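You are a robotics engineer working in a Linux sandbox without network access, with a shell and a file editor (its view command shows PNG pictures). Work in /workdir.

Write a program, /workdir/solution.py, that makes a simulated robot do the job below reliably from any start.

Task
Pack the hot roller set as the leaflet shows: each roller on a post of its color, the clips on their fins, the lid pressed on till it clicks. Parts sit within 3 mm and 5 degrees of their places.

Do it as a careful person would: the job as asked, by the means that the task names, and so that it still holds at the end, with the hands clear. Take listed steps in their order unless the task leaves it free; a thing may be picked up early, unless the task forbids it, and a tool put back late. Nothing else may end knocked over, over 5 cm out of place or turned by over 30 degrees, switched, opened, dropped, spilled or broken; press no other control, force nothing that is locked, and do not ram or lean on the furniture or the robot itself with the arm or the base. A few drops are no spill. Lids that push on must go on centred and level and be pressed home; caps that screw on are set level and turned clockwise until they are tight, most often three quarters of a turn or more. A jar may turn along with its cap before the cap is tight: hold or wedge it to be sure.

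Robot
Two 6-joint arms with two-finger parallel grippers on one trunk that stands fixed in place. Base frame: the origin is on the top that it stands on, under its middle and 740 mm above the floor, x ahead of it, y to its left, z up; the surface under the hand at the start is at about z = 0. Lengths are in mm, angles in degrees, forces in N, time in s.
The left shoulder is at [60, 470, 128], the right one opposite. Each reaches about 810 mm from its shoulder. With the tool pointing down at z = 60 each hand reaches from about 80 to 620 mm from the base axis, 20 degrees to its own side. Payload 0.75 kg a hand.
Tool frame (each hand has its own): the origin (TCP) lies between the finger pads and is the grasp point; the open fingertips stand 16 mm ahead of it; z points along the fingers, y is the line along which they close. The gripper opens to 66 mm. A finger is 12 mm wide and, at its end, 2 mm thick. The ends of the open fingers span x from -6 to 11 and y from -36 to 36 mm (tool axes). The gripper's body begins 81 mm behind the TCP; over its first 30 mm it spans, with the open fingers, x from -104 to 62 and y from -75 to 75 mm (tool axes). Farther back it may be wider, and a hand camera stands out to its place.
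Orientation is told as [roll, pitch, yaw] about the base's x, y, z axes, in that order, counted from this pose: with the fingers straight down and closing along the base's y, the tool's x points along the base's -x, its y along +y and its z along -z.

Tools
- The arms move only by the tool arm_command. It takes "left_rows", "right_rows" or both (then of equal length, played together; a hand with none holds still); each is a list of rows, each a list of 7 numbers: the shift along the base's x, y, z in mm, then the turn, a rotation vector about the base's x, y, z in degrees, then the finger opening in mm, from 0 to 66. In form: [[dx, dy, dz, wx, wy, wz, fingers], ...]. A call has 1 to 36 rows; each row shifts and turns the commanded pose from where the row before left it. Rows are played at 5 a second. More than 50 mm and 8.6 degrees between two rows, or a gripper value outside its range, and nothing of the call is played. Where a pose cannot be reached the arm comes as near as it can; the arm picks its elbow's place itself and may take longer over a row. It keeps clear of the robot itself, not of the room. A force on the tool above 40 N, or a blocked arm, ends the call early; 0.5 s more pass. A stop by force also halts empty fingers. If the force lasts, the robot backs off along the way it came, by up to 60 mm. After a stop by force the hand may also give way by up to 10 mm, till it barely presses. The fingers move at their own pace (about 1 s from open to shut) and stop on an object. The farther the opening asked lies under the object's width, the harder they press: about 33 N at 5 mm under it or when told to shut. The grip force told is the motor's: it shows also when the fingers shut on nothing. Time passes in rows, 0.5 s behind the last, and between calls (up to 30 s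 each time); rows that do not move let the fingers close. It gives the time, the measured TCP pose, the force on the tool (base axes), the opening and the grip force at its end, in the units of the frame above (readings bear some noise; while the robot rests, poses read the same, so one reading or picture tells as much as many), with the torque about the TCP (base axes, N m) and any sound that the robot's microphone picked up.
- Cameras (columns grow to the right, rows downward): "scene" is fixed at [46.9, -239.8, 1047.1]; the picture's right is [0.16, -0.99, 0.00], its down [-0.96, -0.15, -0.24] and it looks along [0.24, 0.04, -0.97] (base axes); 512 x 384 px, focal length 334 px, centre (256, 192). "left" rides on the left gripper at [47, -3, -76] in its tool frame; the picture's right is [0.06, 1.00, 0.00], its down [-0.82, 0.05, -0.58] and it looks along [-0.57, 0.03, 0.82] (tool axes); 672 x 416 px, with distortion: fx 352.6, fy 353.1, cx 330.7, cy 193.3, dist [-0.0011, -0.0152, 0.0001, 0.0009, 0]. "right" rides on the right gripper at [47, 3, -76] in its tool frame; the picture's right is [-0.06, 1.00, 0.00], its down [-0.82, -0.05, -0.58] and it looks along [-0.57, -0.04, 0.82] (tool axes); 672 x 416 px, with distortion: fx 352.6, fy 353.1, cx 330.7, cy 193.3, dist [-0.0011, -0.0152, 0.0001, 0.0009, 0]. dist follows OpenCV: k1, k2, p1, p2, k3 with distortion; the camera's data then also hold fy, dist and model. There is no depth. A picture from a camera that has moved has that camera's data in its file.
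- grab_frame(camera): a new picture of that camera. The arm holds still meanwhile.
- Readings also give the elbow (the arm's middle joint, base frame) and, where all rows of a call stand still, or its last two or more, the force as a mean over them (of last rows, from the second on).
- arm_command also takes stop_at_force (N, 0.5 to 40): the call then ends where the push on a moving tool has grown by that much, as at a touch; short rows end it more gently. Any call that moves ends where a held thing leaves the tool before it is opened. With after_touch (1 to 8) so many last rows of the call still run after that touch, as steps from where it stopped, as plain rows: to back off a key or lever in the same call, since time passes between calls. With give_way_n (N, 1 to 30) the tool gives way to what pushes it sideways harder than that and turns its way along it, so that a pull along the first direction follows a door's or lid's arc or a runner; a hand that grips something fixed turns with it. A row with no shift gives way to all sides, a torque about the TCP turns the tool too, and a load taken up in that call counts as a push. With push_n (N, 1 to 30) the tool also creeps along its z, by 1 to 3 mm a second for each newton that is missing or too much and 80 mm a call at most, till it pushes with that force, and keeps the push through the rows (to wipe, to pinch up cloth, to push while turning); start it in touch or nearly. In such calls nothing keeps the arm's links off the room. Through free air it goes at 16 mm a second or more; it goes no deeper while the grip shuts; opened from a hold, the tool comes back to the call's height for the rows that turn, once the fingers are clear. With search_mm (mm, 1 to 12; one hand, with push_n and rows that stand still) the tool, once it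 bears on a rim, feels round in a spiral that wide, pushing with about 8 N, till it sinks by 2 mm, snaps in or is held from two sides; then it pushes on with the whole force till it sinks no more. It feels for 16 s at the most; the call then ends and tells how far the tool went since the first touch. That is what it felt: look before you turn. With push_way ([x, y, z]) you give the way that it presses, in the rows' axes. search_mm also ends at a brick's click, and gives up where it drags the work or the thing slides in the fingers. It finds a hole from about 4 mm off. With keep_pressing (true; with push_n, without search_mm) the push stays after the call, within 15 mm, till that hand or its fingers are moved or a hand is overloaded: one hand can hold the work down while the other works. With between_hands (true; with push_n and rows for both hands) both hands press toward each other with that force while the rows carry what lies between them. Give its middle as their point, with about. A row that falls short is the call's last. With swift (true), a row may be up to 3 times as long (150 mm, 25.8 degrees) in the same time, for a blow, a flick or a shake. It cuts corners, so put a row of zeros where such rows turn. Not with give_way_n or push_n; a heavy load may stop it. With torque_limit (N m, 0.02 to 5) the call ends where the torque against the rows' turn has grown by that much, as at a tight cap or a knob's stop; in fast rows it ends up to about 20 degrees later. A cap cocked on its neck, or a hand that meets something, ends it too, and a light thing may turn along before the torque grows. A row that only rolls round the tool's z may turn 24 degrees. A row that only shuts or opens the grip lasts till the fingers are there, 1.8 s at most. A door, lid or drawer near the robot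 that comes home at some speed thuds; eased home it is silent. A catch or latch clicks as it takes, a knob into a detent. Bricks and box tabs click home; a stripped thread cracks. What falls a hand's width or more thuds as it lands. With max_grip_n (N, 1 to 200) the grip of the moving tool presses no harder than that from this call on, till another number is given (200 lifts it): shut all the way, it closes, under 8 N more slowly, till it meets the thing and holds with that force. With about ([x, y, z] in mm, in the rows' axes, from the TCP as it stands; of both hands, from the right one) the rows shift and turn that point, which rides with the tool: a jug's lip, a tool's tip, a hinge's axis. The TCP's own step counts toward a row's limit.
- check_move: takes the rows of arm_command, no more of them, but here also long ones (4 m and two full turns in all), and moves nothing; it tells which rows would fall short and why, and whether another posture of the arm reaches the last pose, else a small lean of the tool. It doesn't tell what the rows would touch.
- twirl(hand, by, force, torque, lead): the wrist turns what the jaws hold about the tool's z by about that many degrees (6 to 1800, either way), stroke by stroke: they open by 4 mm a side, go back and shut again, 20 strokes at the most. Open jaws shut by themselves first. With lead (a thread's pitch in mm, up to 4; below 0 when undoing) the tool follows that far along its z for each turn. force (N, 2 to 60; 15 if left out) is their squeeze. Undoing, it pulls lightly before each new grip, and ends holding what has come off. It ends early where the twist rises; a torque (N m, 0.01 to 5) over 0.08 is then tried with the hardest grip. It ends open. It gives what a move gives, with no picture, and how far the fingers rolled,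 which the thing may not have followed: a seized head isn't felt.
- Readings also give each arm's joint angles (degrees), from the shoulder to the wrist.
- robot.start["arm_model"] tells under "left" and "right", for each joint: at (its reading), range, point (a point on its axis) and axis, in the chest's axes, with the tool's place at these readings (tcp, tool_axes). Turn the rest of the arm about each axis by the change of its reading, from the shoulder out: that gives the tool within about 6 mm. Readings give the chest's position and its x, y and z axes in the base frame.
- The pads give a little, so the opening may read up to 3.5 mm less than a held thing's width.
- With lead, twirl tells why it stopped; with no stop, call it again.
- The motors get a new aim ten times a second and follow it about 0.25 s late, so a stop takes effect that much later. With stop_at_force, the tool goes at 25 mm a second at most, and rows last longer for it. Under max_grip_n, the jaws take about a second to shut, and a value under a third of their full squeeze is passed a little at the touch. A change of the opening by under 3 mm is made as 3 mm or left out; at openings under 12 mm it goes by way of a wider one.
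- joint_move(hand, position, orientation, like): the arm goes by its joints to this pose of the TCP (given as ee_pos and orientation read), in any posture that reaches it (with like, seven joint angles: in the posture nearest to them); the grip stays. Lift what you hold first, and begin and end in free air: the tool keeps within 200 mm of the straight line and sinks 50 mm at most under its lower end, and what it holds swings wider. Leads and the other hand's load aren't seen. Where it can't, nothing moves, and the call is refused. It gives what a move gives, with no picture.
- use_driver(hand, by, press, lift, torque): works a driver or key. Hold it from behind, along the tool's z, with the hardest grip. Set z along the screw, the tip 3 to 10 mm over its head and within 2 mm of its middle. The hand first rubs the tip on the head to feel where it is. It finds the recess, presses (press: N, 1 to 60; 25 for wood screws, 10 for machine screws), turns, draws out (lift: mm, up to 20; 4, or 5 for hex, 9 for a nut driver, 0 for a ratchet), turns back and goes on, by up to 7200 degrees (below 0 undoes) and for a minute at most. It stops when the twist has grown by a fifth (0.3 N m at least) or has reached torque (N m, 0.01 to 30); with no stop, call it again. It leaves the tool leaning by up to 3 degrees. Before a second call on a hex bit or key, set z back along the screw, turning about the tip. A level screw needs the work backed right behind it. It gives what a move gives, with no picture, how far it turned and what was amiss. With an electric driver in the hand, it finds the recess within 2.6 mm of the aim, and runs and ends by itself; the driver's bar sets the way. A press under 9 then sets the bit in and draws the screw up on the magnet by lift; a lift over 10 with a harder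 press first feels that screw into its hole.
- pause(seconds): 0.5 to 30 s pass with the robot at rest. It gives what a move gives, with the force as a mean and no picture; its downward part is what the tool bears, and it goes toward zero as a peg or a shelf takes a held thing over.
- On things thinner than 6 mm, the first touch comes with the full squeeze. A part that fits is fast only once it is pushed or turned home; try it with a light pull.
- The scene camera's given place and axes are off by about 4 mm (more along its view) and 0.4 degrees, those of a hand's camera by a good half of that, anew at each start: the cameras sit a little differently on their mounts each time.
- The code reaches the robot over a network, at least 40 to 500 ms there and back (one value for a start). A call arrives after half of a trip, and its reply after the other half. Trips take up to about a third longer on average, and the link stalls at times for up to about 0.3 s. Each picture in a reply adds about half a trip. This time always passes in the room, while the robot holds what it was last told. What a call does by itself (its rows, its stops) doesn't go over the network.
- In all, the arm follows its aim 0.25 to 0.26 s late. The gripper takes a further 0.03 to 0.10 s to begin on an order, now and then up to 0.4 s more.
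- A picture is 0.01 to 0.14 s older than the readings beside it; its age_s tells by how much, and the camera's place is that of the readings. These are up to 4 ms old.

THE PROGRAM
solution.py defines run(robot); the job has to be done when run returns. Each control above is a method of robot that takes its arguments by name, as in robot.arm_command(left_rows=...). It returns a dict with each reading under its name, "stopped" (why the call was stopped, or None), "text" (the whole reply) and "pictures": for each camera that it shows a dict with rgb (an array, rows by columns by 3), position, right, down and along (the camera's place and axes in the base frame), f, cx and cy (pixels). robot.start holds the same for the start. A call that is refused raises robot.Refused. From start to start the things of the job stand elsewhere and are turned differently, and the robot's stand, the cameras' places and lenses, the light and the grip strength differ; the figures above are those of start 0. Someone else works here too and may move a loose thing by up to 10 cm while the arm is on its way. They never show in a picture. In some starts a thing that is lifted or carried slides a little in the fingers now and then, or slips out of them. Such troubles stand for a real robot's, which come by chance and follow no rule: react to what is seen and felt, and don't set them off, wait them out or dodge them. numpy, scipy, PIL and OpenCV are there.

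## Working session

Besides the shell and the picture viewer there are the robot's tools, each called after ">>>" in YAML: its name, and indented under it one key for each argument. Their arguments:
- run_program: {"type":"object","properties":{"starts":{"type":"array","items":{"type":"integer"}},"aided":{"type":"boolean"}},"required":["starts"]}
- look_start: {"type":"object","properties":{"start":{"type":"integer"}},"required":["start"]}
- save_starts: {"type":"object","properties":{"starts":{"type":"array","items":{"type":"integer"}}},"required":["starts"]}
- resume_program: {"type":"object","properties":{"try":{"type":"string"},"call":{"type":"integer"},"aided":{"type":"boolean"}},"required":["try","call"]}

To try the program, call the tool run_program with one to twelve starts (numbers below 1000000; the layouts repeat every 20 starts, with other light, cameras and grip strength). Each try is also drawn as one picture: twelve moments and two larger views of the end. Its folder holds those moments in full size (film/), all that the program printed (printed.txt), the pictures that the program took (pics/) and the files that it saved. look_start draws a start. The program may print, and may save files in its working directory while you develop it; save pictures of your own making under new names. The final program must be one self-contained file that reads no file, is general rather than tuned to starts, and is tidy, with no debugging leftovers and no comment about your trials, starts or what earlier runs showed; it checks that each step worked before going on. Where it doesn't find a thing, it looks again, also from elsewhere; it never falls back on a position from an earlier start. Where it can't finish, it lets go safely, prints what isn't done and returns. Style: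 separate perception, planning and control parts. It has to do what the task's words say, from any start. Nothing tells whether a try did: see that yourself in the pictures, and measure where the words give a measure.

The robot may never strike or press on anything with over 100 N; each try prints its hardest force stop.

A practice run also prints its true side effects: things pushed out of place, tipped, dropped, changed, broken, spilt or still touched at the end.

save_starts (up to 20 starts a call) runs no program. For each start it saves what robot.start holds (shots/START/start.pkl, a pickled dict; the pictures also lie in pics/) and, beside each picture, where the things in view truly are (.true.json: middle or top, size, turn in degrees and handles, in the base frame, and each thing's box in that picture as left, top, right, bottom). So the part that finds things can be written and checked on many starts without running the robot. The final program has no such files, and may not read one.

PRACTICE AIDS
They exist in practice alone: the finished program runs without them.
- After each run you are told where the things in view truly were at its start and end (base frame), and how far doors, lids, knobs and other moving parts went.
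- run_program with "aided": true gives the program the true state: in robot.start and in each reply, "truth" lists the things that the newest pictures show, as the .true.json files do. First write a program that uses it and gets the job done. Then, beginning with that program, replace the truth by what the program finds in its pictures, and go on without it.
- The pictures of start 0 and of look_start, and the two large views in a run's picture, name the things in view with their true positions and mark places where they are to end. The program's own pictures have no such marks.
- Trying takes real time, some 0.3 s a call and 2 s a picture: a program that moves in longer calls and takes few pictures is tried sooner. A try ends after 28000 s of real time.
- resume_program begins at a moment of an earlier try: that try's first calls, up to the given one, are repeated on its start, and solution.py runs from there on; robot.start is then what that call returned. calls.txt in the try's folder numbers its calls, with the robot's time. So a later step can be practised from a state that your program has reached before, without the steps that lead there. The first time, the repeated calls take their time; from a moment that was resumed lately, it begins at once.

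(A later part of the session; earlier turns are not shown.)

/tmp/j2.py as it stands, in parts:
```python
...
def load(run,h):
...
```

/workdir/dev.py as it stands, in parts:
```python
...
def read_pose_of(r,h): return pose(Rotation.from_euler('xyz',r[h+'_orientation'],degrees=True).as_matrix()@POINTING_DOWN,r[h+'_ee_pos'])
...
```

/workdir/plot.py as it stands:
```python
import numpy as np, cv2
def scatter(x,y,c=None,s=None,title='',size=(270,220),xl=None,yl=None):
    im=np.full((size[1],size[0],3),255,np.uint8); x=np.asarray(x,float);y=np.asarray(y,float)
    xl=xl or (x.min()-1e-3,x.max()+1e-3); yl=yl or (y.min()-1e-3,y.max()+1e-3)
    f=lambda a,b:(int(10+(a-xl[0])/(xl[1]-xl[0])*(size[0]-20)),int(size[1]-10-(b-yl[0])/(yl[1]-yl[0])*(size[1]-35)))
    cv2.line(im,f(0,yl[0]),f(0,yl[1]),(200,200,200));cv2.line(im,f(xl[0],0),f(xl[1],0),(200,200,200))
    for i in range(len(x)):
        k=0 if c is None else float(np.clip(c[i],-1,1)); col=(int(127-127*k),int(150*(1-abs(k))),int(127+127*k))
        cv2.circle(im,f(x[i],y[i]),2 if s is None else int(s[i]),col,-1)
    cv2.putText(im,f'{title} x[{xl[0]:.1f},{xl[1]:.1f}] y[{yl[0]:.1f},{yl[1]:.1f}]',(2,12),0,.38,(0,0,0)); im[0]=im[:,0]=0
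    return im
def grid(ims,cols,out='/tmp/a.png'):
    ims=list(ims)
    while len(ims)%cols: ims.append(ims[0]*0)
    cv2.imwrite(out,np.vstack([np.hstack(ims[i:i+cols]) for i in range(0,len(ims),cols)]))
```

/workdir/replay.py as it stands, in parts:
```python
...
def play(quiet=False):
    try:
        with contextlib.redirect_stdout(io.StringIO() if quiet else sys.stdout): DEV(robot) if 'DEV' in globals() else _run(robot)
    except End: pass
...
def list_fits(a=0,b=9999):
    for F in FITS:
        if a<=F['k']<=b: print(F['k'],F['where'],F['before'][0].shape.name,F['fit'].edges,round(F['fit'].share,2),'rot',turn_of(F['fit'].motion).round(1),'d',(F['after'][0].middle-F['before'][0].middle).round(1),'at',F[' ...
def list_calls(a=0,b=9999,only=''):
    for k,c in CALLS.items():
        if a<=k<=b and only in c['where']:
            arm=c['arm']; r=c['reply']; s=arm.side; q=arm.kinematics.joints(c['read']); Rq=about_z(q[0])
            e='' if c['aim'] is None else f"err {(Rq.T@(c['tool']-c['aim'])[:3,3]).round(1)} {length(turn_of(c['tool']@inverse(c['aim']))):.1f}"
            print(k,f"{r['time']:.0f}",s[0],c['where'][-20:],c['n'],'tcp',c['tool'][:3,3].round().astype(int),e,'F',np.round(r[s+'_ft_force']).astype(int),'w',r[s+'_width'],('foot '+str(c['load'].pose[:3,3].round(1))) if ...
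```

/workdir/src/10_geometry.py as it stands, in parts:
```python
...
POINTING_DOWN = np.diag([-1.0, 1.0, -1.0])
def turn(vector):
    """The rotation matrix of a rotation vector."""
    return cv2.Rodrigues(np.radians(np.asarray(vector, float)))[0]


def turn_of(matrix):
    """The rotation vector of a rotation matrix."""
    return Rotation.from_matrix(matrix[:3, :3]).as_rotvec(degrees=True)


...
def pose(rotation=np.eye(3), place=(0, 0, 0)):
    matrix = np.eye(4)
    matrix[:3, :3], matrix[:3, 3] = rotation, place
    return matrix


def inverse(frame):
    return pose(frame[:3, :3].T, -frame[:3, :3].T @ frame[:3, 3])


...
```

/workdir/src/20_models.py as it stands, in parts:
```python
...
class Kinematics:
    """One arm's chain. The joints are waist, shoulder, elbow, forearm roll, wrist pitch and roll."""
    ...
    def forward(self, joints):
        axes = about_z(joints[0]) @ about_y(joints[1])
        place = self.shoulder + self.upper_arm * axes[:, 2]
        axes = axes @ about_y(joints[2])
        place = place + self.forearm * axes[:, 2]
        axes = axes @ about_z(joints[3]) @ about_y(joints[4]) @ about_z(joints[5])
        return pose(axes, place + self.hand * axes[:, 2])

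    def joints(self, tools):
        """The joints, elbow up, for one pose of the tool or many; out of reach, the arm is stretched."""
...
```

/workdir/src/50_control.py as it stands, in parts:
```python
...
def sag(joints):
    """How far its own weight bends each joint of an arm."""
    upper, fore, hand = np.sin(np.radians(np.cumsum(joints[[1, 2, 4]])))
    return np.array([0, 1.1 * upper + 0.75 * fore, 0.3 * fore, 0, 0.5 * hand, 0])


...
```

```bash
cd /workdir && cat /tmp/r7.py; python3 /tmp/r7.py 010_start101 28 130 2>&1 | cut -c1-190
```

```text
import sys
RUN=sys.argv[1]; UPTO=int(sys.argv[3])
exec(open('/workdir/replay.py').read())
play(True)
a=int(sys.argv[2])
print('case',JOB[0].scene.case.pose[:3,3])
list_calls(a,UPTO); 
if len(sys.argv)>4: list_fits(a,UPTO)
case [364.27 -22.6   51.14]
29 42 r urvey/look_at/travel 5 tcp [ 292 -396  305] err [ 0.9 -2.8 -0.1] 0.4 F [2 1 1] w 65.9   
31 45 r urvey/look_at/travel 7 tcp [ 154 -349  307] err [1.2 0.4 1.4] 0.6 F [1 1 2] w 65.9   
33 49 r /look_at/park/travel 9 tcp [ 301 -467  261] err [1.5 3.4 0.7] 0.6 F [-2  0 -1] w 65.9   
34 51 l d_lid/look_at/travel 7 tcp [298 287 288] err [ 1.2 -0.7 -0.3] 0.4 F [-2  2 -2] w 65.9   
36 53 l /look_at/park/travel 7 tcp [301 469 261] err [ 1.  -0.6  1.2] 0.2 F [ 2 -1  0] w 65.9   
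37 56 r spect/look_at/travel 10 tcp [ 424 -192  184] err [-5.3 -1.4  1.2] 0.4 F [-2 -2 -2] w 65.9   
39 58 r inspect/travel 7 tcp [ 424 -197  126] err [ 0.8  1.5 -1.2] 0.3 F [0 0 1] w 65.9   
41 61 r pick/go 5 tcp [ 469 -153  114] err [1.5 1.3 0.4] 0.1 F [0 1 0] w 49.1   
42 62 r pick/settle/go 2 tcp [ 470 -157  106] err [ 0.5 -2.   0.8] 0.1 F [0 1 1] w 49.1   
43 62 r pick/settle/go 1 tcp [ 468 -155  105] err [ 0.1 -0.1 -0.6] 0.0 F [ 1 -1  2] w 49.1   
44 64 r pick/go 3 tcp [ 468 -155   77] err [0.2 0.7 0.9] 0.2 F [ 0 -1  1] w 49.1   
45 64 r pick/settle/go 1 tcp [ 469 -155   68] err [ 0.3 -0.2 -0.3] 0.3 F [1 0 2] w 49.1   
46 66 r pick/grip 2 tcp [ 469 -156   68]  F [1 0 4] w 32.4   
47 68 r insert/travel 9 tcp [343 -70 205] err [ 0.9 -1.7 -1.5] 0.5 F [ 2  4 -1] w 32.4 foot [342.8 -70.2 146.5]  
49 70 r insert/seat/go 7 tcp [405  49 198] err [-2.2  0.9 15.6] 1.4 F [3 3 1] w 32.4 foot [406.3  47.3 141.6]  
50 72 r insert/seat/go 3 tcp [408  50 165] err [ 0.6 -0.2 -9.9] 0.7 F [1 0 0] w 32.4 foot [407.7  47.3 107.9]  
52 73 r insert/seat/go 1 tcp [407  51 158] err [ 1.2  0.7 -7. ] 0.7 F [3 5 0] w 32.4 foot [407.3  48.4 100.8]  
53 73 r nsert/seat/settle/go 1 tcp [407  51 155] err [ 0.6  0.8 -3.4] 0.5 F [5 7 1] w 32.4 foot [407.1  48.   98.4]  
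54 74 r nsert/seat/settle/go 1 tcp [408  49 160] err [ 0.  -0.8  1.3] 0.3 F [5 6 0] w 32.4 foot [408.2  47.4 103. ]  
55 75 r nsert/seat/settle/go 1 tcp [408  49 162] err [-0.2 -0.5  3.1] 0.2 F [-3 -4 -2] w 32.4 foot [407.9  47.3 104.9]  
56 76 r nsert/seat/settle/go 1 tcp [407  50 162] err [0.4 0.2 3.1] 0.4 F [-1 -2  0] w 32.4 foot [407.9  48.3 104.9]  
57 76 r nsert/seat/settle/go 1 tcp [406  49 158] err [-1.3  0.6 -0.7] 0.3 F [0 2 0] w 32.4 foot [406.1  46.9 101.1]  
58 78 r insert/seat/go 4 tcp [407  50 147] err [-0.2  0.3  2.3] 0.2 F [0 1 1] w 32.4 foot [407.3  47.7  90.1]  
59 80 r insert/seat/go 5 tcp [407  49 109] err [-0.4 -0.2  1.8] 0.1 F [-1 -6  6] w 32.4 foot [407.3  47.3  52.6]  
60 81 r insert/seat/press 5 tcp [407  50 109]  F [-2 -5  6] w 32.4 foot [407.6  47.4  52.5]  
62 82 r insert/release/grip 2 tcp [406  50 105]  F [-4 -4 -2] w 44.1   
63 84 r insert/release/go 5 tcp [406  50 152] err [ 0.2 -0.2 -3.6] 0.2 F [ 0  0 -2] w 44.1   
64 86 r check/look_at/travel 4 tcp [370  -6 200] err [2.8 1.5 3.3] 0.3 F [3 4 1] w 65.9   
66 93 r spect/look_at/travel 12 tcp [ 366 -384  186] err [-1.9 -0.8  2.6] 0.4 F [3 1 1] w 65.9   
68 95 r inspect/travel 5 tcp [ 391 -375  118] err [ 1.7  0.8 -1.5] 0.5 F [0 0 3] w 65.9   
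70 98 r pick/go 4 tcp [ 424 -369  114] err [ 0.8 -1.3  0.4] 0.3 F [0 1 2] w 37.1   
71 99 r pick/settle/go 2 tcp [ 423 -368  105] err [ 0.1 -0.1  0.3] 0.2 F [ 0 -1  2] w 37.1   
72 100 r pick/go 3 tcp [ 421 -367   76] err [-1.3  1.   0.3] 0.3 F [0 0 1] w 37.1   
73 101 r pick/settle/go 1 tcp [ 423 -369   68] err [ 0.3 -1.6 -0.5] 0.1 F [-1  0  2] w 37.1   
74 102 r pick/settle/go 1 tcp [ 422 -369   67] err [-1.  -1.2 -1.4] 0.3 F [4 0 0] w 37.1   
75 103 r pick/settle/go 1 tcp [ 424 -365   71] err [1.6 2.2 1.9] 0.4 F [ 0  0 -1] w 37.1   
76 104 r pick/settle/go 1 tcp [ 422 -367   69] err [-0.9  0.7  0.6] 0.2 F [0 0 2] w 37.1   
77 105 r pick/grip 2 tcp [ 421 -368   69]  F [1 0 2] w 19.9   
78 109 r insert/travel 14 tcp [269 -33 208] err [ 0.8 -1.7  0.7] 0.4 F [-2 -3 -2] w 19.9 foot [269.5 -32.8 148.7]  
80 111 r insert/seat/go 6 tcp [314  48 194] err [ 0.1 -1.4 10. ] 0.8 F [2 2 1] w 19.9 foot [314.9  47.4 136. ]  
81 112 r insert/seat/go 3 tcp [310  50 169] err [ 0.2  2.7 -6.4] 0.6 F [1 0 2] w 19.9 foot [310.6  48.1 111.1]  
83 113 r insert/seat/go 1 tcp [314  49 165] err [ 0.1 -0.8 -0.2] 0.4 F [1 4 0] w 19.9 foot [314.   46.7 107.3]  
84 114 r nsert/seat/settle/go 1 tcp [314  50 157] err [ 1.1 -0.4 -2.1] 0.2 F [2 5 1] w 19.9 foot [314.2  48.2  99.4]  
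85 114 r nsert/seat/settle/go 1 tcp [312  48 158] err [-1.   0.4 -1.4] 0.6 F [ 0  0 -3] w 19.9 foot [312.2  46.  100.1]  
86 115 r nsert/seat/settle/go 1 tcp [313  49 156] err [-0.   0.  -3.3] 0.2 F [2 6 1] w 19.9 foot [313.   47.1  98.2]  
87 116 r nsert/seat/settle/go 1 tcp [313  50 160] err [ 0.6 -0.3  1.3] 0.1 F [ 0 -1 -1] w 19.9 foot [313.7  47.7 102.8]  
88 117 r nsert/seat/settle/go 1 tcp [312  49 157] err [-0.2  0.5 -1.9] 0.1 F [3 6 1] w 19.9 foot [312.6  47.4  99.6]  
89 118 r insert/seat/go 4 tcp [313  48 144] err [-0.7 -0.7 -1. ] 0.2 F [1 2 2] w 19.9 foot [313.4  46.5  86.5]  
90 120 r insert/seat/go 5 tcp [313  48 118] err [0.1 0.1 9.6] 0.8 F [-2 -1  2] w 19.9 foot [313.6  47.3  60.1]  
92 122 r free_hand/go 5 tcp [313  49 185] err [ 0.8  0.8 -9.9] 0.8 F [-2 -4 -2] w 19.9 foot [313.1  46.5 128.3]  
93 124 r hand/set_down/travel 8 tcp [168 -97 200] err [1.  0.5 5. ] 0.3 F [2 4 0] w 19.9 foot [168.6 -98.7 143. ]  
95 126 r ree_hand/set_down/go 6 tcp [168 -99  87] err [-1.8 -0.   0.5] 0.3 F [0 0 2] w 19.5 foot [ 168.2 -101.7   30.5]  
97 128 r ree_hand/set_down/go 4 tcp [166 -98  66] err [0.2 2.2 0.7] 0.2 F [0 1 1] w 19.5 foot [166.7 -99.3   8.7]  
98 129 r ree_hand/set_down/go 3 tcp [170 -98  58] err [ 0.8 -2.   2.8] 0.5 F [ 0 -1  6] w 19.5 foot [170.9 -99.3   0.8]  
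99 130 r et_down/release/grip 2 tcp [170 -99  56]  F [1 0 1] w 42.5   
100 132 r /set_down/release/go 5 tcp [171 -98 106] err [ 1.1 -1.3  0.8] 0.2 F [ 0  0 -3] w 42.5   
101 138 r spect/look_at/travel 6 tcp [ 152 -154  175] err [0.4 0.7 1.5] 0.3 F [ 1  1 -3] w 65.5   
103 140 r inspect/travel 5 tcp [ 161 -130  109] err [-0.   0.5 -1. ] 0.7 F [0 1 2] w 65.5   
105 143 r pick/go 4 tcp [172 -97 103] err [0.2 0.  0.2] 0.2 F [1 0 2] w 42.5   
106 144 r pick/settle/go 2 tcp [172 -97  93] err [ 0.6 -0.3 -1. ] 0.3 F [0 0 2] w 42.5   
107 145 r pick/go 3 tcp [171 -99  64] err [-1.6 -0.1 -0.7] 0.3 F [ 0 -1  2] w 42.5   
108 146 r pick/settle/go 1 tcp [171 -97  59] err [0.3 0.3 0.6] 0.5 F [0 1 2] w 42.5   
109 147 r pick/grip 2 tcp [171 -97  57]  F [ 1 -1  8] w 19.5   
110 150 r insert/travel 9 tcp [270 -32 210] err [-0.3 -1.1  4. ] 0.3 F [-2 -4 -1] w 19.5 foot [269.1 -32.7 152. ]  
112 152 r insert/seat/go 6 tcp [315  51 193] err [ 1.6 -0.7 10.8] 0.9 F [2 4 2] w 19.5 foot [315.3  49.1 136.7]  
113 153 r insert/seat/go 3 tcp [314  49 167] err [-1.2 -0.3 -6.3] 0.3 F [1 3 1] w 19.5 foot [313.1  45.8 111.1]  
115 154 r insert/seat/go 1 tcp [312  51 159] err [-0.7  2.1 -4. ] 0.8 F [-2 -2  0] w 19.5 foot [311.   46.8 103.5]  
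116 155 r nsert/seat/settle/go 1 tcp [315  52 156] err [ 1.7 -0.3 -1.6] 0.2 F [3 6 1] w 19.5 foot [314.3  48.8  99.8]  
117 156 r nsert/seat/settle/go 1 tcp [314  52 155] err [ 1.2  0.7 -2.7] 0.2 F [3 6 0] w 19.5 foot [313.4  48.6  98.7]  
118 156 r nsert/seat/settle/go 1 tcp [314  51 157] err [ 0.5  0.2 -0.2] 0.1 F [ 4  6 -1] w 19.5 foot [313.6  47.8 101.2]  
119 158 r insert/seat/go 4 tcp [314  49 142] err [-1.2 -0.4 -1.5] 0.2 F [3 5 0] w 19.5 foot [313.2  46.   85.9]  
120 160 r insert/seat/go 5 tcp [314  49 113] err [-0.3  0.1  7. ] 0.5 F [0 0 0] w 19.5 foot [313.   46.2  57.4]  
122 162 r free_hand/go 6 tcp [316  49 191] err [ 0.4 -1.2 -2.5] 0.3 F [-3 -5 -2] w 19.5 foot [314.4  45.3 135.6]  
123 164 r hand/set_down/travel 7 tcp [170 -71 193] err [ 0.9 -0.7 -0.6] 0.3 F [1 4 1] w 19.5 foot [169.4 -74.5 137.4]  
125 166 r ree_hand/set_down/go 5 tcp [164 -72  90] err [-1.4  4.6  1.9] 0.4 F [1 0 1] w 19.5 foot [164.1 -75.   31.9]  
127 167 r ree_hand/set_down/go 4 tcp [171 -71  67] err [ 2.  -2.   0.8] 0.3 F [0 0 2] w 19.5 foot [171.1 -73.6   8.8]  
128 168 r ree_hand/set_down/go 3 tcp [170 -71  60] err [ 1.4 -1.6  2.9] 0.5 F [ 0 -2 11] w 19.5 foot [170.8 -73.6   0.9]  
129 170 r et_down/release/grip 2 tcp [170 -73  56]  F [0 0 1] w 42.5   
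130 172 r /set_down/release/go 5 tcp [169 -73 105] err [ 0.   0.3 -1.5] 0.3 F [ 0  0 -2] w 42.5   
```

View /workdir/runs/010_start104/film.png

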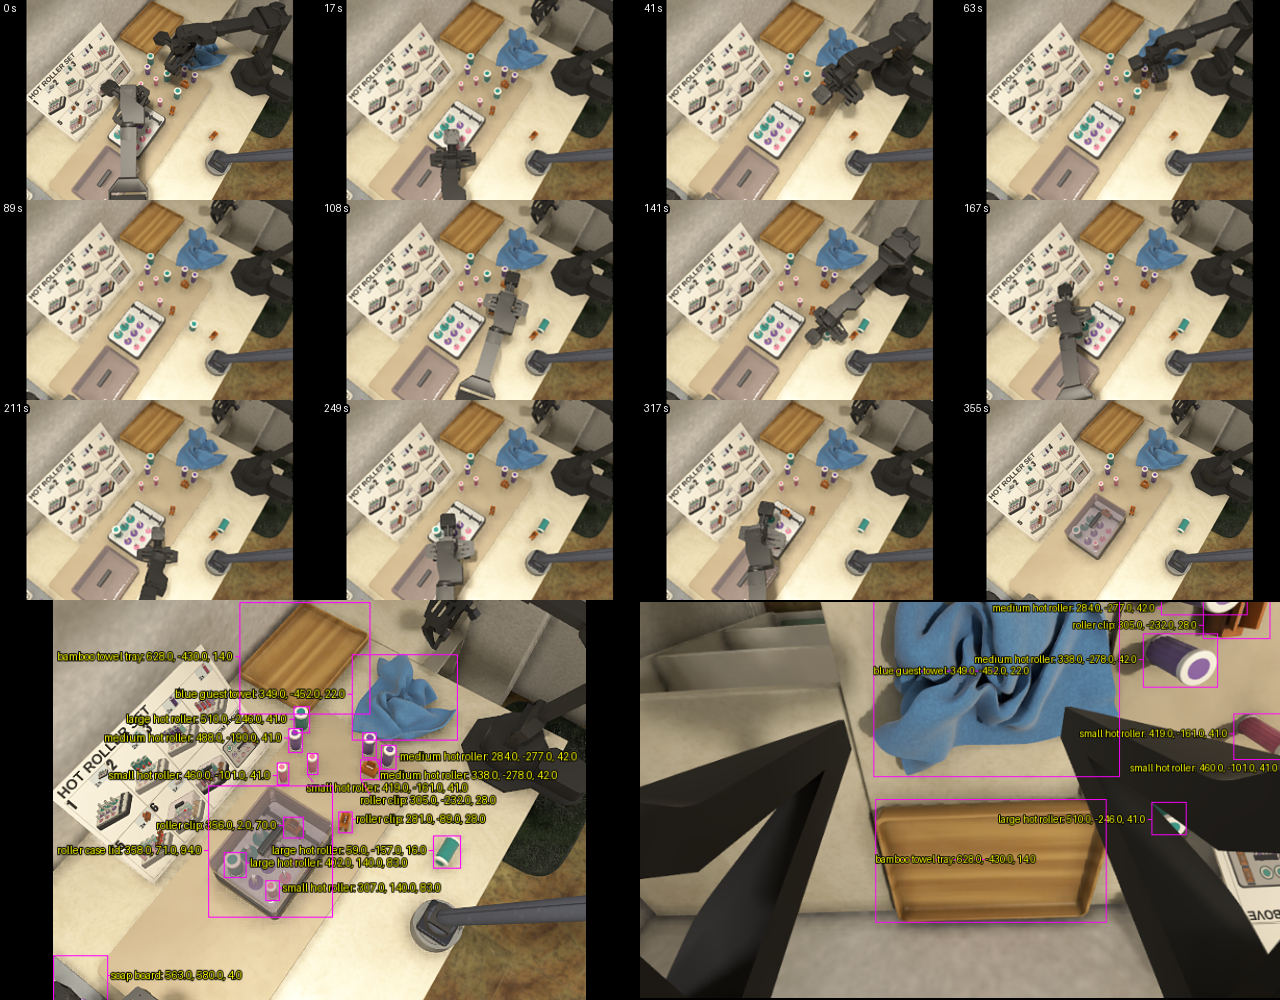

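```bash
cd /workdir && cat > /tmp/c1.py <<'E'
exec(open('/workdir/dev.py').read())
def table(run,side):
    st,log=pickle.load(open(f'/workdir/runs/{run}/log.pkl','rb'))
    K=Kinematics(st['arm_model'][side],np.array(st['chest position']))
    cmd=read_pose_of(st,side); cmd=pose(POINTING_DOWN,cmd[:3,3]+[-1,0,7.5]); out=[]; known=True
    for k,(n,a,r) in enumerate(log):
        if n!='arm_command' or side+'_rows' not in a: continue
        path=[cmd]
        for row in a[side+'_rows']:
            cmd=pose(turn(row[3:6])@cmd[:3,:3],cmd[:3,3]+row[:3]); path.append(cmd)
        if 'push_n' in a or r['stopped']: known=False
        rd=read_pose_of(r,side); q=K.joints(rd); qc=K.joints(np.array(path))
        J=np.array([np.r_[(K.forward(q+1e-3*e)-rd)[:3,3]-(K.forward(q)-rd)[:3,3],1000*np.radians(turn_of(K.forward(q+1e-3*e)@inverse(K.forward(q))))]/np.radians(1e-3)/1000 for e in np.eye(6)])
        tau=J@np.r_[r[side+'_ft_force'],r[side+'_moment']]
        nxt=log[k+1] if k+1<len(log) else None; drift=None
        if nxt and nxt[0]=='grab_frame' and side+'_ee_pos' in nxt[2]: drift=np.array(nxt[2][side+'_ee_pos'])-rd[:3,3]
        out.append(dict(k=k+1,q=q,qc=qc,e=qc[-1]-q+sag(q),tau=tau,known=known,n=len(path)-1,drift=drift,r=r,a=a,rd=rd,cmd=cmd))
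    return out
if __name__=='__main__':
    T=table(sys.argv[1],sys.argv[2]); q0=None
    for t in T:
        if int(sys.argv[3])<=t['k']<=int(sys.argv[4]): print(t['k'],t['n'],'dq',(t['q']-q0)[:3].round(1),'last',(t['qc'][-1]-t['qc'][-2])[:3].round(1),'e',t['e'][[0,1,2,4]].round(2),'tau',t['tau'][[0,1,2,4]].round(2),t['drift'],'' if t['known'] else '?')
        q0=t['q']
E
python3 /tmp/c1.py 010_start101 right 37 93; python3 - <<'E'
import pickle
st,log=pickle.load(open('/workdir/runs/010_start101/log.pkl','rb'))
print(log[48][2]['text']); print(log[47][2]['text']); print(log[59][2]['text'])
E
```

```text
37 10 dq [ 36.7  38.2 -29. ] last [ 1.3  1.3 -1.1] e [ 0.31  1.75 -1.94  0.76] tau [-0.26  0.7   1.37  0.8 ] None 
39 7 dq [ -2.8 -12.   33.2] last [0.  0.8 1.3] e [ 0.05  1.31 -0.83  1.09] tau [ 0.1  -0.51 -0.49 -0.06] None 
41 5 dq [  2.2  11.6 -13.7] last [0.  0.5 1.7] e [ 0.14  1.09 -0.6   1.06] tau [ 0.2  -0.15 -0.3  -0.07] None 
42 2 dq [-0.4  0.3  1.1] last [-0.1  0.1  0.6] e [ 0.11  1.08 -0.43  0.94] tau [ 0.19 -0.32 -0.35 -0.06] None 
43 1 dq [0.2 0.1 0.2] last [0.6 0.  0.1] e [ 0.43  1.02 -0.49  1.08] tau [-0.47 -1.05 -0.78 -0.13] None 
44 3 dq [0.2 2.4 2.4] last [0.  0.6 0.5] e [ 0.25  1.02 -0.31  0.95] tau [-0.35 -0.24  0.06  0.17] None 
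45 1 dq [-0.3  0.8  0.5] last [-0.5  0.7  0.6] e [ 0.04  0.89 -0.15  0.8 ] tau [ 0.01 -0.82 -0.78 -0.21] None 
46 2 dq [-0.1  0.1  0.1] last [0. 0. 0.] e [ 0.14  0.83 -0.22  0.92] tau [ 0.04 -1.93 -1.53 -0.4 ] None 
47 9 dq [ 16.8 -12.5 -10. ] last [ 1.5 -0.4  0.4] e [ 0.72 -1.06 -0.15  0.86] tau [ 0.17  0.59 -0.72 -0.81] None 
49 7 dq [  2.6  29.5 -44.3] last [ 0.  -2.3  3.5] e [ 0.51  0.87 -1.04  0.8 ] tau [-0.74 -0.41 -0.97 -0.73] None 
50 3 dq [-0.   2.   2.3] last [-0.   0.4  0.3] e [ 0.14  2.25 -1.99  1.52] tau [-0.46  0.1  -0.1  -0.09] None 
52 1 dq [ 0.1 -0.   1.4] last [ 0.4 -2.8  1.9] e [ 0.39 -0.51 -1.5   1.32] tau [ 0.19  0.05 -1.13 -1.08] None 
53 1 dq [ 0.  -0.4  1.3] last [-0.4 -1.   1.7] e [-0.05 -1.05 -1.04  1.01] tau [-0.18 -0.27 -1.69 -1.43] None 
54 1 dq [-0.3 -0.7  0.6] last [-0.1 -0.5  0.4] e [ 0.1  -0.84 -1.25  1.25] tau [-0.41 -0.03 -1.36 -1.23] None 
55 1 dq [ 0.1  0.  -0.4] last [ 0.4  2.  -1. ] e [ 0.47  1.09 -1.78  1.36] tau [0.35 1.02 1.56 0.98] None 
56 1 dq [ 0.1 -0.1  0.2] last [0.1 0.1 1.2] e [ 0.39  1.28 -0.8   1.04] tau [-0.19  0.2   0.54  0.4 ] None 
57 1 dq [-0.1 -0.1  0.7] last [-0.4  0.2  0.1] e [ 0.13  1.55 -1.4   1.66] tau [ 0.39 -0.29 -0.55 -0.4 ] None 
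58 4 dq [0.1 0.1 2. ] last [0.  0.  0.3] e [ 0.39  1.69 -1.26  1.17] tau [ 0.06 -0.65 -0.5  -0.11] None 
59 5 dq [-0.   0.7  5.9] last [0.  0.1 0.5] e [ 0.39  1.73 -0.99  0.87] tau [-1.36 -3.32 -0.8   0.73] None 
60 5 dq [-0.  -0.   0.1] last [0. 0. 0.] e [ 0.41  1.74 -1.07  1.03] tau [-1.01 -3.36 -0.93  0.55] None ?
62 2 dq [ 0.1  0.4 -0.1] last [0. 0. 0.] e [ 0.34  1.35 -0.97  0.82] tau [0.43 1.03 1.75 1.01] None ?
63 5 dq [ 0.1 -0.9 -7.2] last [ 0.  0. -1.] e [ 0.27 -0.21 -2.91  2.12] tau [0.11 1.36 0.78 0.06] None ?
64 4 dq [ 0.2 -6.1 -2. ] last [ 0.  -1.   0.1] e [ 0.14 -0.61 -0.74  1.51] tau [-0.31 -0.5  -1.38 -1.19] None ?
66 12 dq [-40.3 -41.9  58.9] last [-1.4 -1.4  2. ] e [-0.28 -0.26 -0.37  0.37] tau [ 0.07  0.1  -0.96 -0.61] None ?
68 5 dq [ 0.4  0.3 15.3] last [0.  1.  1.6] e [0.13 0.84 0.03 0.23] tau [ 0.12 -0.79 -0.91 -0.15] None ?
70 4 dq [-1.5  6.  -5.3] last [0.  0.6 1.7] e [ 0.16  0.84 -0.12  0.68] tau [ 0.25 -0.69 -0.63 -0.03] None ?
71 2 dq [0.3 0.7 0.9] last [0.1 0.3 0.4] e [ 0.47  0.88 -0.15  0.77] tau [-0.22 -0.63 -0.49 -0.07] None ?
72 3 dq [0.3 2.8 3.1] last [0.  0.8 0.7] e [ 0.15  1.02 -0.24  0.6 ] tau [-0.14 -0.4  -0.42 -0.05] None ?
73 1 dq [-0.7  1.1  0.4] last [-0.6  1.   0.5] e [ 0.21  0.88 -0.18  0.63] tau [ 0.07 -0.57 -0.28  0.09] None ?
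74 1 dq [0.1 0.  0.1] last [ 0.7 -1.6  0. ] e [ 0.76 -0.72 -0.28  0.83] tau [-0.46 -0.08 -1.27 -0.66] None ?
75 1 dq [ 0.7 -0.2 -0.3] last [ 0.2 -0.4 -0.9] e [ 0.33 -0.91 -0.91  0.54] tau [0.08 0.55 0.41 0.18] None ?
76 1 dq [-0.4 -0.1  0.4] last [-0.7  1.3  1.1] e [ 0.02  0.52 -0.21  0.9 ] tau [-0.02 -0.66 -0.61 -0.08] None ?
77 2 dq [-0.   0.   0.1] last [0. 0. 0.] e [ 0.06  0.48 -0.29  0.94] tau [-0.17 -0.83 -0.96 -0.35] None ?
78 14 dq [ 49.9  10.9 -42.7] last [ 1.6  0.7 -0.9] e [ 0.35  1.4  -1.47  1.33] tau [0.21 0.44 1.24 0.67] None ?
80 6 dq [ -0.3  21.1 -29.9] last [ 0.  -2.1  3. ] e [ 0.16  0.42 -0.51  0.76] tau [-0.61 -0.37 -0.73 -0.48] None ?
81 3 dq [0.4 0.8 3.2] last [0.  0.1 0.6] e [ 0.18  1.87 -1.02  1.08] tau [-0.31 -0.73 -0.59 -0.15] None ?
83 1 dq [-0.2  0.   0.7] last [-0.5 -1.6  1. ] e [-0.1   0.23 -0.79  0.76] tau [ 0.41 -0.07 -0.92 -0.79] None ?
84 1 dq [-0.1 -0.1  1.8] last [-0.  -0.7  1.7] e [-0.04 -0.31 -0.89  1.19] tau [ 0.24 -0.39 -1.44 -1.09] None ?
85 1 dq [ 0.1  0.1 -0.4] last [ 0.4 -0.2 -1. ] e [ 0.21 -0.52 -1.51  1.02] tau [-0.2   1.4   0.78  0.  ] None ?
86 1 dq [-0.1 -0.1  0.6] last [-0.3 -0.2  1.1] e [-0.07 -0.69 -0.97  0.89] tau [ 0.36 -0.15 -1.36 -1.12] None ?
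87 1 dq [ 0.   0.  -0.8] last [ 0.1 -0.1 -1.2] e [ 0.07 -0.8  -1.36  0.97] tau [-0.5   0.54  0.45  0.13] None ?
88 1 dq [ 0.  -0.2  1. ] last [ 0.1 -0.2  1.4] e [ 0.16 -0.76 -0.97  1.  ] tau [-0.01 -0.23 -1.62 -1.32] None ?
89 4 dq [-0.2 -0.   2.6] last [-0.   0.3  0.3] e [ 0.06  1.12 -1.31  1.31] tau [ 0.14 -0.7  -0.85 -0.36] None ?
90 5 dq [0.  0.  5.2] last [-0.   0.1  0.5] e [ 0.05  1.79 -0.82  0.94] tau [ 0.9  -1.02 -0.09  0.45] None ?
92 5 dq [  0.1   0.3 -13.7] last [-0.   0.2 -1.9] e [-0.04  1.29 -2.59  1.94] tau [0.05 0.57 1.14 0.8 ] None ?
93 8 dq [  9.2 -39.7  53.2] last [ 0.4 -1.9  2.7] e [ 0.2  -0.92 -0.17  0.62] tau [-0.16  0.22 -1.11 -0.79] None ?
time: 70.4
left_ee_pos: [298.4, 464.5, 262.6]
left_orientation: [-1.1, -0.1, 2.6]
left_ft_force: [0.6, 0.0, 0.7]
left_moment: [0.02, 0.03, -0.01]
left_width: 65.9
left_grasp_force: 0.1
left_joint angles: [0.4, -22.6, 0.0, 106.0, 1.1, 96.4, 3.1]
left_elbow: [0.0, 470.1, 427.8]
right_ee_pos: [405.5, 38.8, 191.6]
right_orientation: [-6.3, -26.3, 67.3]
right_ft_force: [3.3, 2.8, 1.3]
right_moment: [-0.12, 0.05, -0.03]
right_width: 32.4
right_grasp_force: 25.9
right_joint angles: [56.3, 36.6, 0.0, 46.4, -1.5, 70.1, -9.4]
right_elbow: [186.0, -281.1, 332.8]
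right joints allow a turn about the tool's z of: [180.0, -160.0]
chest position: [0.0, -0.0, 128.0]
chest axes: [[1.0, 0.0, 0.0], [0.0, 1.0, 0.0], [0.0, 0.0, 1.0]]
taken
time: 81.1
left_ee_pos: [298.1, 464.5, 262.9]
left_orientation: [-1.1, -0.3, 2.6]
left_ft_force: [0.8, 1.0, 0.1]
left_mean force: [0.83, -0.04, 0.47]
left_moment: [0.0, 0.02, 0.03]
left_width: 65.9
left_grasp_force: 0.0
left_joint angles: [0.4, -22.7, 0.0, 106.0, 1.1, 96.4, 3.1]
left_elbow: [-1.1, 470.0, 428.0]
right_ee_pos: [406.0, 39.9, 102.7]
right_orientation: [-6.3, -25.3, 67.8]
right_ft_force: [-1.7, -5.4, 5.8]
right_mean force: [-2.45, -5.85, 7.58]
right_moment: [-0.03, 0.1, -0.01]
right_width: 32.4
right_grasp_force: 25.9
right_joint angles: [56.3, 38.1, 0.0, 60.5, -1.6, 55.5, -9.6]
right_elbow: [189.0, -277.1, 327.0]
right joints allow a turn about the tool's z of: [180.0, -160.0]
chest position: [0.0, -0.0, 128.0]
chest axes: [[1.0, 0.0, 0.0001], [0.0, 1.0, 0.0], [-0.0001, 0.0, 1.0]]
```

```bash
cd /workdir && cat > /tmp/c2.py <<'E'
__name__='x'
exec(open('/tmp/c1.py').read())
import os
D=[]
for run in sorted(os.listdir('/workdir/runs')):
    if run[:3] in('009','010'):
        for side in('left','right'):
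            st,log=pickle.load(open(f'/workdir/runs/{run}/log.pkl','rb'))
            K=Kinematics(st['arm_model'][side],np.array(st['chest position'])); rd=read_pose_of(st,side); S=[]
            for k,(n,a,r) in enumerate(log):
                if n!='arm_command' or side+'_rows' not in a: continue
                new=read_pose_of(r,side)
                S.append(dict(k=k+1,rows=np.array(a[side+'_rows']),r0=rd,r1=new,push='push_n' in a or bool(r['stopped']),search='search_mm' in a,w=r[side+'_width'],F=np.array(r[side+'_ft_force']))); rd=new
            D.append((run,side,K.__dict__,S))
pickle.dump(D,open('/tmp/moves.pkl','wb')); print([len(d[3]) for d in D])
E
python3 /tmp/c2.py
cat > /tmp/c3.py <<'E'
exec(open('/workdir/dev.py').read())
D=pickle.load(open('/tmp/moves.pkl','rb'))
def kin(d): K=Kinematics.__new__(Kinematics); K.__dict__=d; return K
# segments without pushes: fit Cartesian offset per segment, and shared sag / band parameters
SEG=[]
for run,side,kd,S in D:
    K=kin(kd); cmd=pose(POINTING_DOWN,S[0]['r0'][:3,3]+[-1,0,7.5]); seg=[]; first=True
    for s in S:
        path=[cmd]
        for row in s['rows']:
            cmd=pose(turn(row[3:6])@cmd[:3,:3],cmd[:3,3]+row[:3]); path.append(cmd)
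        if s['push']:
            if len(seg)>5: SEG.append((run,side,K,seg,first))
            seg=[]; first=False; continue
        if not s['rows'][:,:6].any(): continue
        low=s['r1'][2,3]<150 and s['w']<45 and abs(s['rows'][-1,6])<1
        if not low: seg.append((np.array(path),K.joints(s['r0']),K.joints(s['r1']),s))
    if len(seg)>5: SEG.append((run,side,K,seg,first))
def model(q,p):
    u,f,h=np.sin(np.radians(np.cumsum(q[...,[1,2,4]],-1))).T
    z=0*u
    sg=np.array([z,p[0]*u+p[1]*f+p[2]*h+p[3],p[4]*f+p[5]*h+p[6],z,p[7]*h+p[8],z]).T
    bd=np.array([p[9]+z,p[10]+p[11]*abs(u+.6*f),p[12]+p[13]*abs(f),p[14]+z,p[15]+p[16]*abs(h),p[17]+z]).T
    return sg,bd
def predict(K,path,q0,p,off):
    P=path.copy(); P[:,:3,3]+=off; c=K.joints(P); q=q0.copy(); sg,bd=model(c,p)
    for ci,s,b in zip(c[1:],sg[1:],bd[1:]): q=np.clip(q,ci+s-b,ci+s+b)
    return q
p=np.array([1.1,.75,0,0,.3,0,0,.5,0,.18,1.05,0.,.48,0.,.15,.27,0.,.17]); OFF=np.zeros((len(SEG),3))
def res(i,p,off):
    K,seg=SEG[i][2:4]; return np.array([predict(K,path,q0,p,off)-q1 for path,q0,q1,s in seg])
if __name__=='__main__':
  for it in range(5):
    for i in range(len(SEG)): OFF[i]=least_squares(lambda o:res(i,p,o).ravel(),OFF[i],loss='soft_l1',f_scale=.2,max_nfev=6,diff_step=None,x_scale=1).x
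    f=lambda p:np.concatenate([res(i,p,OFF[i]) for i in range(len(SEG))])
    p=least_squares(lambda p:f(p).ravel(),p,loss='soft_l1',f_scale=.2,max_nfev=3).x; r=f(p)
    print(p,'rms',r.std(0),'med',np.median(abs(r),0),len(r))
  for s,o in zip(SEG,OFF):
    if s[4]: print(s[0],s[1],len(s[3]),o)
  pickle.dump((p,OFF),open('/tmp/c3.pkl','wb'))
E
time python3 /tmp/c3.py
```

```text
[192, 73, 50, 65, 32, 68, 105, 28, 54, 106, 48, 65, 32, 93, 99, 61]
[ 0.93  2.67  0.56 -1.89 -1.83 -0.79  2.74  0.37 -0.44  0.33  0.39  0.88  2.69 -1.82  0.45  0.26  0.8   0.34] rms [ 8.9   5.61 19.59  2.5  16.89  4.66] med [0.2  0.38 0.62 0.3  0.6  0.34] 817
[  1.26   2.75   0.69  -2.14 -10.47  -0.82  11.17  -0.08  -0.35   0.3    0.11   1.13  11.92 -11.46   0.44   0.24   0.56   0.32] rms [3.66 2.72 9.32 1.75 9.01 4.86] med [0.17 0.26 0.38 0.29 0.29 0.28] 817
[ 1.28  1.16  0.46 -0.64  1.05 -0.35 -0.38 -0.09 -0.35  0.26  0.28  0.9   0.13  0.4   0.43  0.23  0.53  0.3 ] rms [1.13 1.76 1.2  1.73 2.72 6.41] med [0.14 0.2  0.28 0.29 0.26 0.26] 817
[ 1.23  0.99  0.53 -0.5   1.41 -0.27 -0.74  0.01 -0.36  0.26  0.32  0.84 -0.55  1.11  0.43  0.23  0.45  0.3 ] rms [1.16 0.76 1.22 1.73 1.56 6.31] med [0.14 0.18 0.25 0.29 0.26 0.26] 817
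[ 1.23  1.08  0.52 -0.6   1.69 -0.08 -1.08 -0.03 -0.35  0.25  0.32  0.82 -0.95  1.52  0.43  0.23  0.45  0.3 ] rms [1.14 0.72 0.97 1.73 0.86 6.31] med [0.14 0.18 0.25 0.29 0.26 0.26] 817
009_start101 left 21 [1.85 2.56 1.87]
009_start101 right 21 [ 0.35 -2.13 -3.29]
009_start102 left 21 [2.3  1.83 2.08]
009_start102 right 30 [ 2.44 -2.94 -0.78]
009_start105 left 23 [1.62 1.22 2.53]
009_start105 right 23 [ 2.51 -2.22 -1.16]
009_start108 left 20 [ 2.24  2.27 -1.03]
009_start108 right 22 [ 1.43 -2.46  3.67]
010_start101 left 24 [2.29 2.83 2.47]
010_start101 right 26 [ 0.46 -2.17 -3.19]
010_start102 left 20 [1.8  2.07 1.41]
010_start102 right 30 [ 2.18 -2.21 -1.16]
010_start103 left 26 [3.33 3.1  3.96]
010_start103 right 25 [ 0.45 -1.57 -2.38]
010_start104 left 15 [2.97 2.95 1.59]
010_start104 right 37 [ 2.32 -1.34 -1.16]
real	0m45.973s
user	0m45.864s
sys	0m0.102s
```

```bash
cd /workdir && cat > /tmp/r14.py <<'E'
import sys
RUN=sys.argv[1]
exec(open('/workdir/replay.py').read())
play(True)
print('case',JOB[0].scene.case.pose[:3,3])
for a,b in zip(sys.argv[2::2],sys.argv[3::2]): list_calls(int(a),int(b)); list_fits(int(a),int(b))
E
python3 /tmp/r14.py 010_start102 110 158 | cut -c1-170 & python3 /tmp/r14.py 010_start104 62 72 > /tmp/o2.txt; wait; cut -c1-170 /tmp/o2.txt
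```

```text
case [349.86  70.24  51.47]
110 216 r pick/go 3 tcp [ 131 -126   42] err [-0.3  0.2 -0.2] 0.5 F [-2  1  2] w 42.0   
111 217 r pick/settle/go 1 tcp [ 131 -125   35] err [ 0.1  0.  -0.1] 0.2 F [2 1 2] w 42.0   
112 218 r pick/grip 2 tcp [ 132 -125   34]  F [ 1 -1  8] w 19.6   
113 222 r insert/travel 17 tcp [288   0 187] err [-0.8  0.6  3.1] 0.3 F [-2 -6 -2] w 19.2 foot [286.4  -0.  151.1]  
115 225 r insert/seat/go 5 tcp [349   1 164] err [-0.3  1.1  4.4] 0.2 F [2 5 2] w 19.2 foot [346.6   1.4 130.4]  
116 226 r insert/seat/go 4 tcp [352   1 123] err [ 0.9 -1.3 -2.7] 0.2 F [1 1 2] w 19.2 foot [349.3   1.3  89.1]  
118 228 r insert/seat/go 1 tcp [350   2 115] err [ 0.5  0.5 -1. ] 0.4 F [1 1 1] w 19.2 foot [347.4   1.5  80.9]  
119 229 r nsert/seat/settle/go 1 tcp [350   1 106] err [-0.9  0.3 -3.2] 0.6 F [3 5 1] w 19.2 foot [347.    0.1  72.7]  
120 230 r nsert/seat/settle/go 1 tcp [350   1 105] err [-0.2  0.3 -4.5] 0.4 F [ 0  0 -1] w 19.2 foot [347.2   0.8  71.4]  
121 231 r nsert/seat/settle/go 1 tcp [351   2 111] err [ 0.7 -0.   1.3] 0.1 F [-1  0 -2] w 19.2 foot [348.    1.7  77.1]  
122 232 r nsert/seat/settle/go 1 tcp [351   1 110] err [-0.2 -0.2  0.1] 0.5 F [3 7 0] w 19.2 foot [347.8   1.   76. ]  
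123 233 r insert/seat/go 4 tcp [350   1 100] err [-0.6  0.6  4.9] 0.4 F [-1 -2  0] w 19.2 foot [346.9   0.9  66.7]  
124 251 r insert/seat/press 5 tcp [347   0  88]  F [ 5 -2  2] w 19.2 foot [344.7  -0.1  54. ]  
125 254 r insert/seat/press 8 tcp [347   0  87]  F [ 2 -5 16] w 19.2 foot [345.4   0.5  53.6]  
127 256 r insert/release/grip 2 tcp [347   0  88]  F [-1 -2 -1] w 30.4   
128 258 r insert/release/go 5 tcp [334   5 120] err [ -0.9  13.3 -17.7] 2.2 F [-1 -1 -2] w 30.4   
129 261 r check/look_at/travel 11 tcp [317 -49 188] err [-0.4  0.5 -1.2] 0.3 F [3 6 1] w 66.0   
131 265 r /look_at/park/travel 14 tcp [ 299 -470  263] err [-0.7 -0.1  3.1] 0.3 F [4 0 2] w 66.0   
132 268 l e_lid/look_at/travel 12 tcp [317 158 198] err [-0.6  1.4 -0.5] 0.2 F [-2  2 -1] w 66.0   
134 272 l d_lid/look_at/travel 9 tcp [257 378 299] err [-1.6 -1.5  0.4] 0.6 F [ 3 -1  2] w 66.0   
136 275 l _lid/take_lid/travel 12 tcp [338 364 191] err [ 0.9  0.6 -1.6] 0.7 F [0 0 2] w 66.0   
138 277 l lid/take_lid/pick/go 4 tcp [335 343 151] err [-0.7  0.3  0.9] 0.3 F [0 1 1] w 35.2   
139 278 l e_lid/pick/settle/go 2 tcp [335 342 142] err [-0.3 -0.7 -0.3] 0.1 F [0 0 3] w 35.2   
140 280 l lid/take_lid/pick/go 3 tcp [336 342 122] err [0.3 0.5 0.4] 0.3 F [1 0 1] w 35.2   
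141 281 l e_lid/pick/settle/go 1 tcp [335 342 113] err [-0.6 -0.1 -1.2] 0.3 F [ 0 -1  3] w 35.2   
142 282 l d/take_lid/pick/grip 2 tcp [335 342 112]  F [-1  0  1] w 15.6   
143 286 l close_lid/travel 13 tcp [350  67 253] err [0.6 0.3 1.9] 0.7 F [-3  3 -7] w 15.6 foot [350.2  69.6 150.5]  
145 288 l close_lid/seat/go 3 tcp [350  66 220] err [ 1.6 -0.1 -6.3] 0.9 F [ 4 -4 -2] w 15.6 foot [349.4  68.9 119.7]  
146 289 l close_lid/seat/go 4 tcp [348  69 175] err [-1.   0.2  0.8] 0.2 F [ 4 -4 -2] w 15.6 foot [348.7  70.3  74.9]  
148 291 l close_lid/seat/go 2 tcp [348  70 165] err [-0.7 -0.8 -0.1] 0.3 F [ 2 -4 -3] w 15.6 foot [348.5  69.9  64. ]  
149 292 l e_lid/seat/settle/go 1 tcp [349  71 158] err [-0.8  0.  -1.5] 0.3 F [ 0  0 -1] w 15.6 foot [348.8  69.5  56.6]  
150 293 l close_lid/seat/go 4 tcp [349  70 150] err [-0.3 -0.2  4.9] 0.5 F [ 0 -1  0] w 15.6 foot [349.6  68.8  49. ]  
151 296 l close_lid/seat/press 5 tcp [349  66 144]  F [0 1 0] w 15.6 foot [351.2  63.2  43.2] snap stopped in row 5 (left hand): it sank and bears again, or is
152 300 l close_lid/seat/press 12 tcp [349  66 144]  F [-5  8 25] w 16.0 foot [354.1  59.5  43. ]  
154 302 l ose_lid/release/grip 2 tcp [357  66 142]  F [ 5  0 15] w 34.8   
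155 303 l close_lid/release/go 4 tcp [349  67 160] err [ -5.6  -6.1 -13.5] 2.6 F [ 0  1 -1] w 35.6   
156 305 l e_lid/look_at/travel 8 tcp [279 169 290] err [ 0.7  1.6 -4.7] 0.6 F [ 2 -3  2] w 65.6   
158 308 l lose_lid/park/travel 10 tcp [299 469 262] err [-0.9 -1.3  2.3] 0.6 F [2 0 1] w 65.6   
114 insert/measure_load clip 104 0.65 rot [ 0.2 -0.1 -0.3] d [-1.1 -0.1  1.7] at [285.7   0.1 172.2]
114 insert/measure_load clip 103 0.64 rot [-0.1 -0.6 -0.7] d [-1.2 -0.2  2. ] at [285.5   0.1 172.5]
114 insert/locate_case case 438 0.87 rot [-0.  -0.1  0.2] d [-1.   2.7  1.3] at [349.7  71.2  54.3]
117 insert/seat/measure_load clip 125 0.81 rot [ 0.1 -0.1 -0. ] d [-0.2 -0.1  0.3] at [349.3   1.1 108.5]
117 insert/seat/measure_load clip 108 0.71 rot [0.1 2.2 0.1] d [-1.  -0.1  1.6] at [349.3   1.1 108.3]
126 insert/seat/measure_load clip 91 0.73 rot [-0.3  0.1  0.2] d [ 0.9 -0.2 -1.2] at [345.5   0.1  71.7]
126 insert/seat/measure_load clip 95 0.76 rot [-0.5  1.6  0.2] d [-1.7 -0.2  2.3] at [345.8  -0.   71.3]
130 insert/check/locate_case case 724 0.8 rot [ 0.  -0.1 -0.2] d [-0.2 -2.   1. ] at [349.4  69.3  54. ]
130 insert/check/seat_fault clip 78 0.99 rot [-0.3  0.1 -0.6] d [-0.6  0.1 -0.1] at [346.5  -0.8  71.1]
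130 insert/check/seat_fault clip 79 0.99 rot [-0.3  0.1 -0.5] d [-0.7 -0.2 -3.7] at [346.4  -1.1  71.6]
130 insert/check/seat_fault clip 77 0.94 rot [-0.2  0.1 -0.3] d [-0.8 -0.4 -8.1] at [346.3  -1.3  72.2]
133 close_lid/locate_case case 836 0.93 rot [ 0.1  0.1 -0.1] d [-0.   0.1  0.6] at [349.4  69.3  53.6]
135 close_lid/take_lid/find_lid/locate_lid lid 230 0.93 rot [-0.1  0.   0.5] d [ 0.1 -0.2 -0.3] at [334.2 344.4  60.3]
137 close_lid/take_lid/refine lid 389 0.78 rot [-0.3 -0.4 -0.7] d [ 1.1 -0.5  0.5] at [335.3 343.9  60.7]
144 close_lid/measure_load lid 118 0.68 rot [-0.   0.  -0.2] d [ 0.6 -0.4  1.6] at [351.5  68.6 203. ]
144 close_lid/measure_load lid 129 0.68 rot [-1.1  0.  -0.2] d [ 0.5 -1.  -1. ] at [351.4  67.8 202.4]
144 close_lid/locate_case case 219 0.9 rot [0.  0.  0.1] d [ 0.5  0.9 -1.1] at [349.9  70.2  51.9]
147 close_lid/seat/measure_load lid 104 0.6 rot [ 0.  -0.  -0.1] d [ 0.   0.8 -0.1] at [349.8  71.  125.3]
147 close_lid/seat/measure_load lid 131 0.68 rot [-0.2 -0.2  0.1] d [0.1 2.7 3.1] at [349.7  68.8 124.9]
153 close_lid/seat/measure_load lid 110 0.56 rot [0.1 0.3 0.1] d [ 0.  -2.8 -1.8] at [352.9  59.8  91.7]
153 close_lid/seat/measure_load lid 118 0.72 rot [-0.4  0.9 -0.1] d [-0.4  1.5  1.3] at [352.6  68.2  95.2]
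case [362.33  69.39  51.43]
62 102 l pick/settle/go 1 tcp [169 -76  57] err [-0.9  0.  -1. ] 0.7 F [0 0 2] w 55.0   
63 103 l pick/grip 2 tcp [170 -76  55]  F [-1  3  2] w 31.3   
65 108 l ee_hand/release/grip 2 tcp [212 -50 203] err [ 185.1 -210.    -0.8] 26.6 F [ 0  0 -1] w 54.6   
66 109 l free_hand/release/go 3 tcp [213 -53 215] err [ 2.4  0.3 -7.9] 1.0 F [-2  6 -3] w 54.6   
67 111 l _hand/look_at/travel 6 tcp [177  67 292] err [ 0.5 -1.2 -3.3] 0.2 F [ 2 -5  2] w 65.6   
69 116 l /look_at/park/travel 13 tcp [300 469 263] err [ 0.2 -0.5  3. ] 0.6 F [2 0 2] w 65.6   
70 119 r spect/look_at/travel 8 tcp [ 351 -253  179] err [ 0.6 -2.6 -3.6] 0.9 F [-2 -2  0] w 66.0   
72 122 r inspect/travel 4 tcp [ 388 -217  128] err [0.2 2.4 1.6] 0.3 F [0 1 1] w 66.0   
71 inspect/refine teal roller 133 0.85 rot [ 0.1 -0.1 -2.2] d [ 0.5  0.4 -1. ] at [ 392.8 -215.9   40.6]
```

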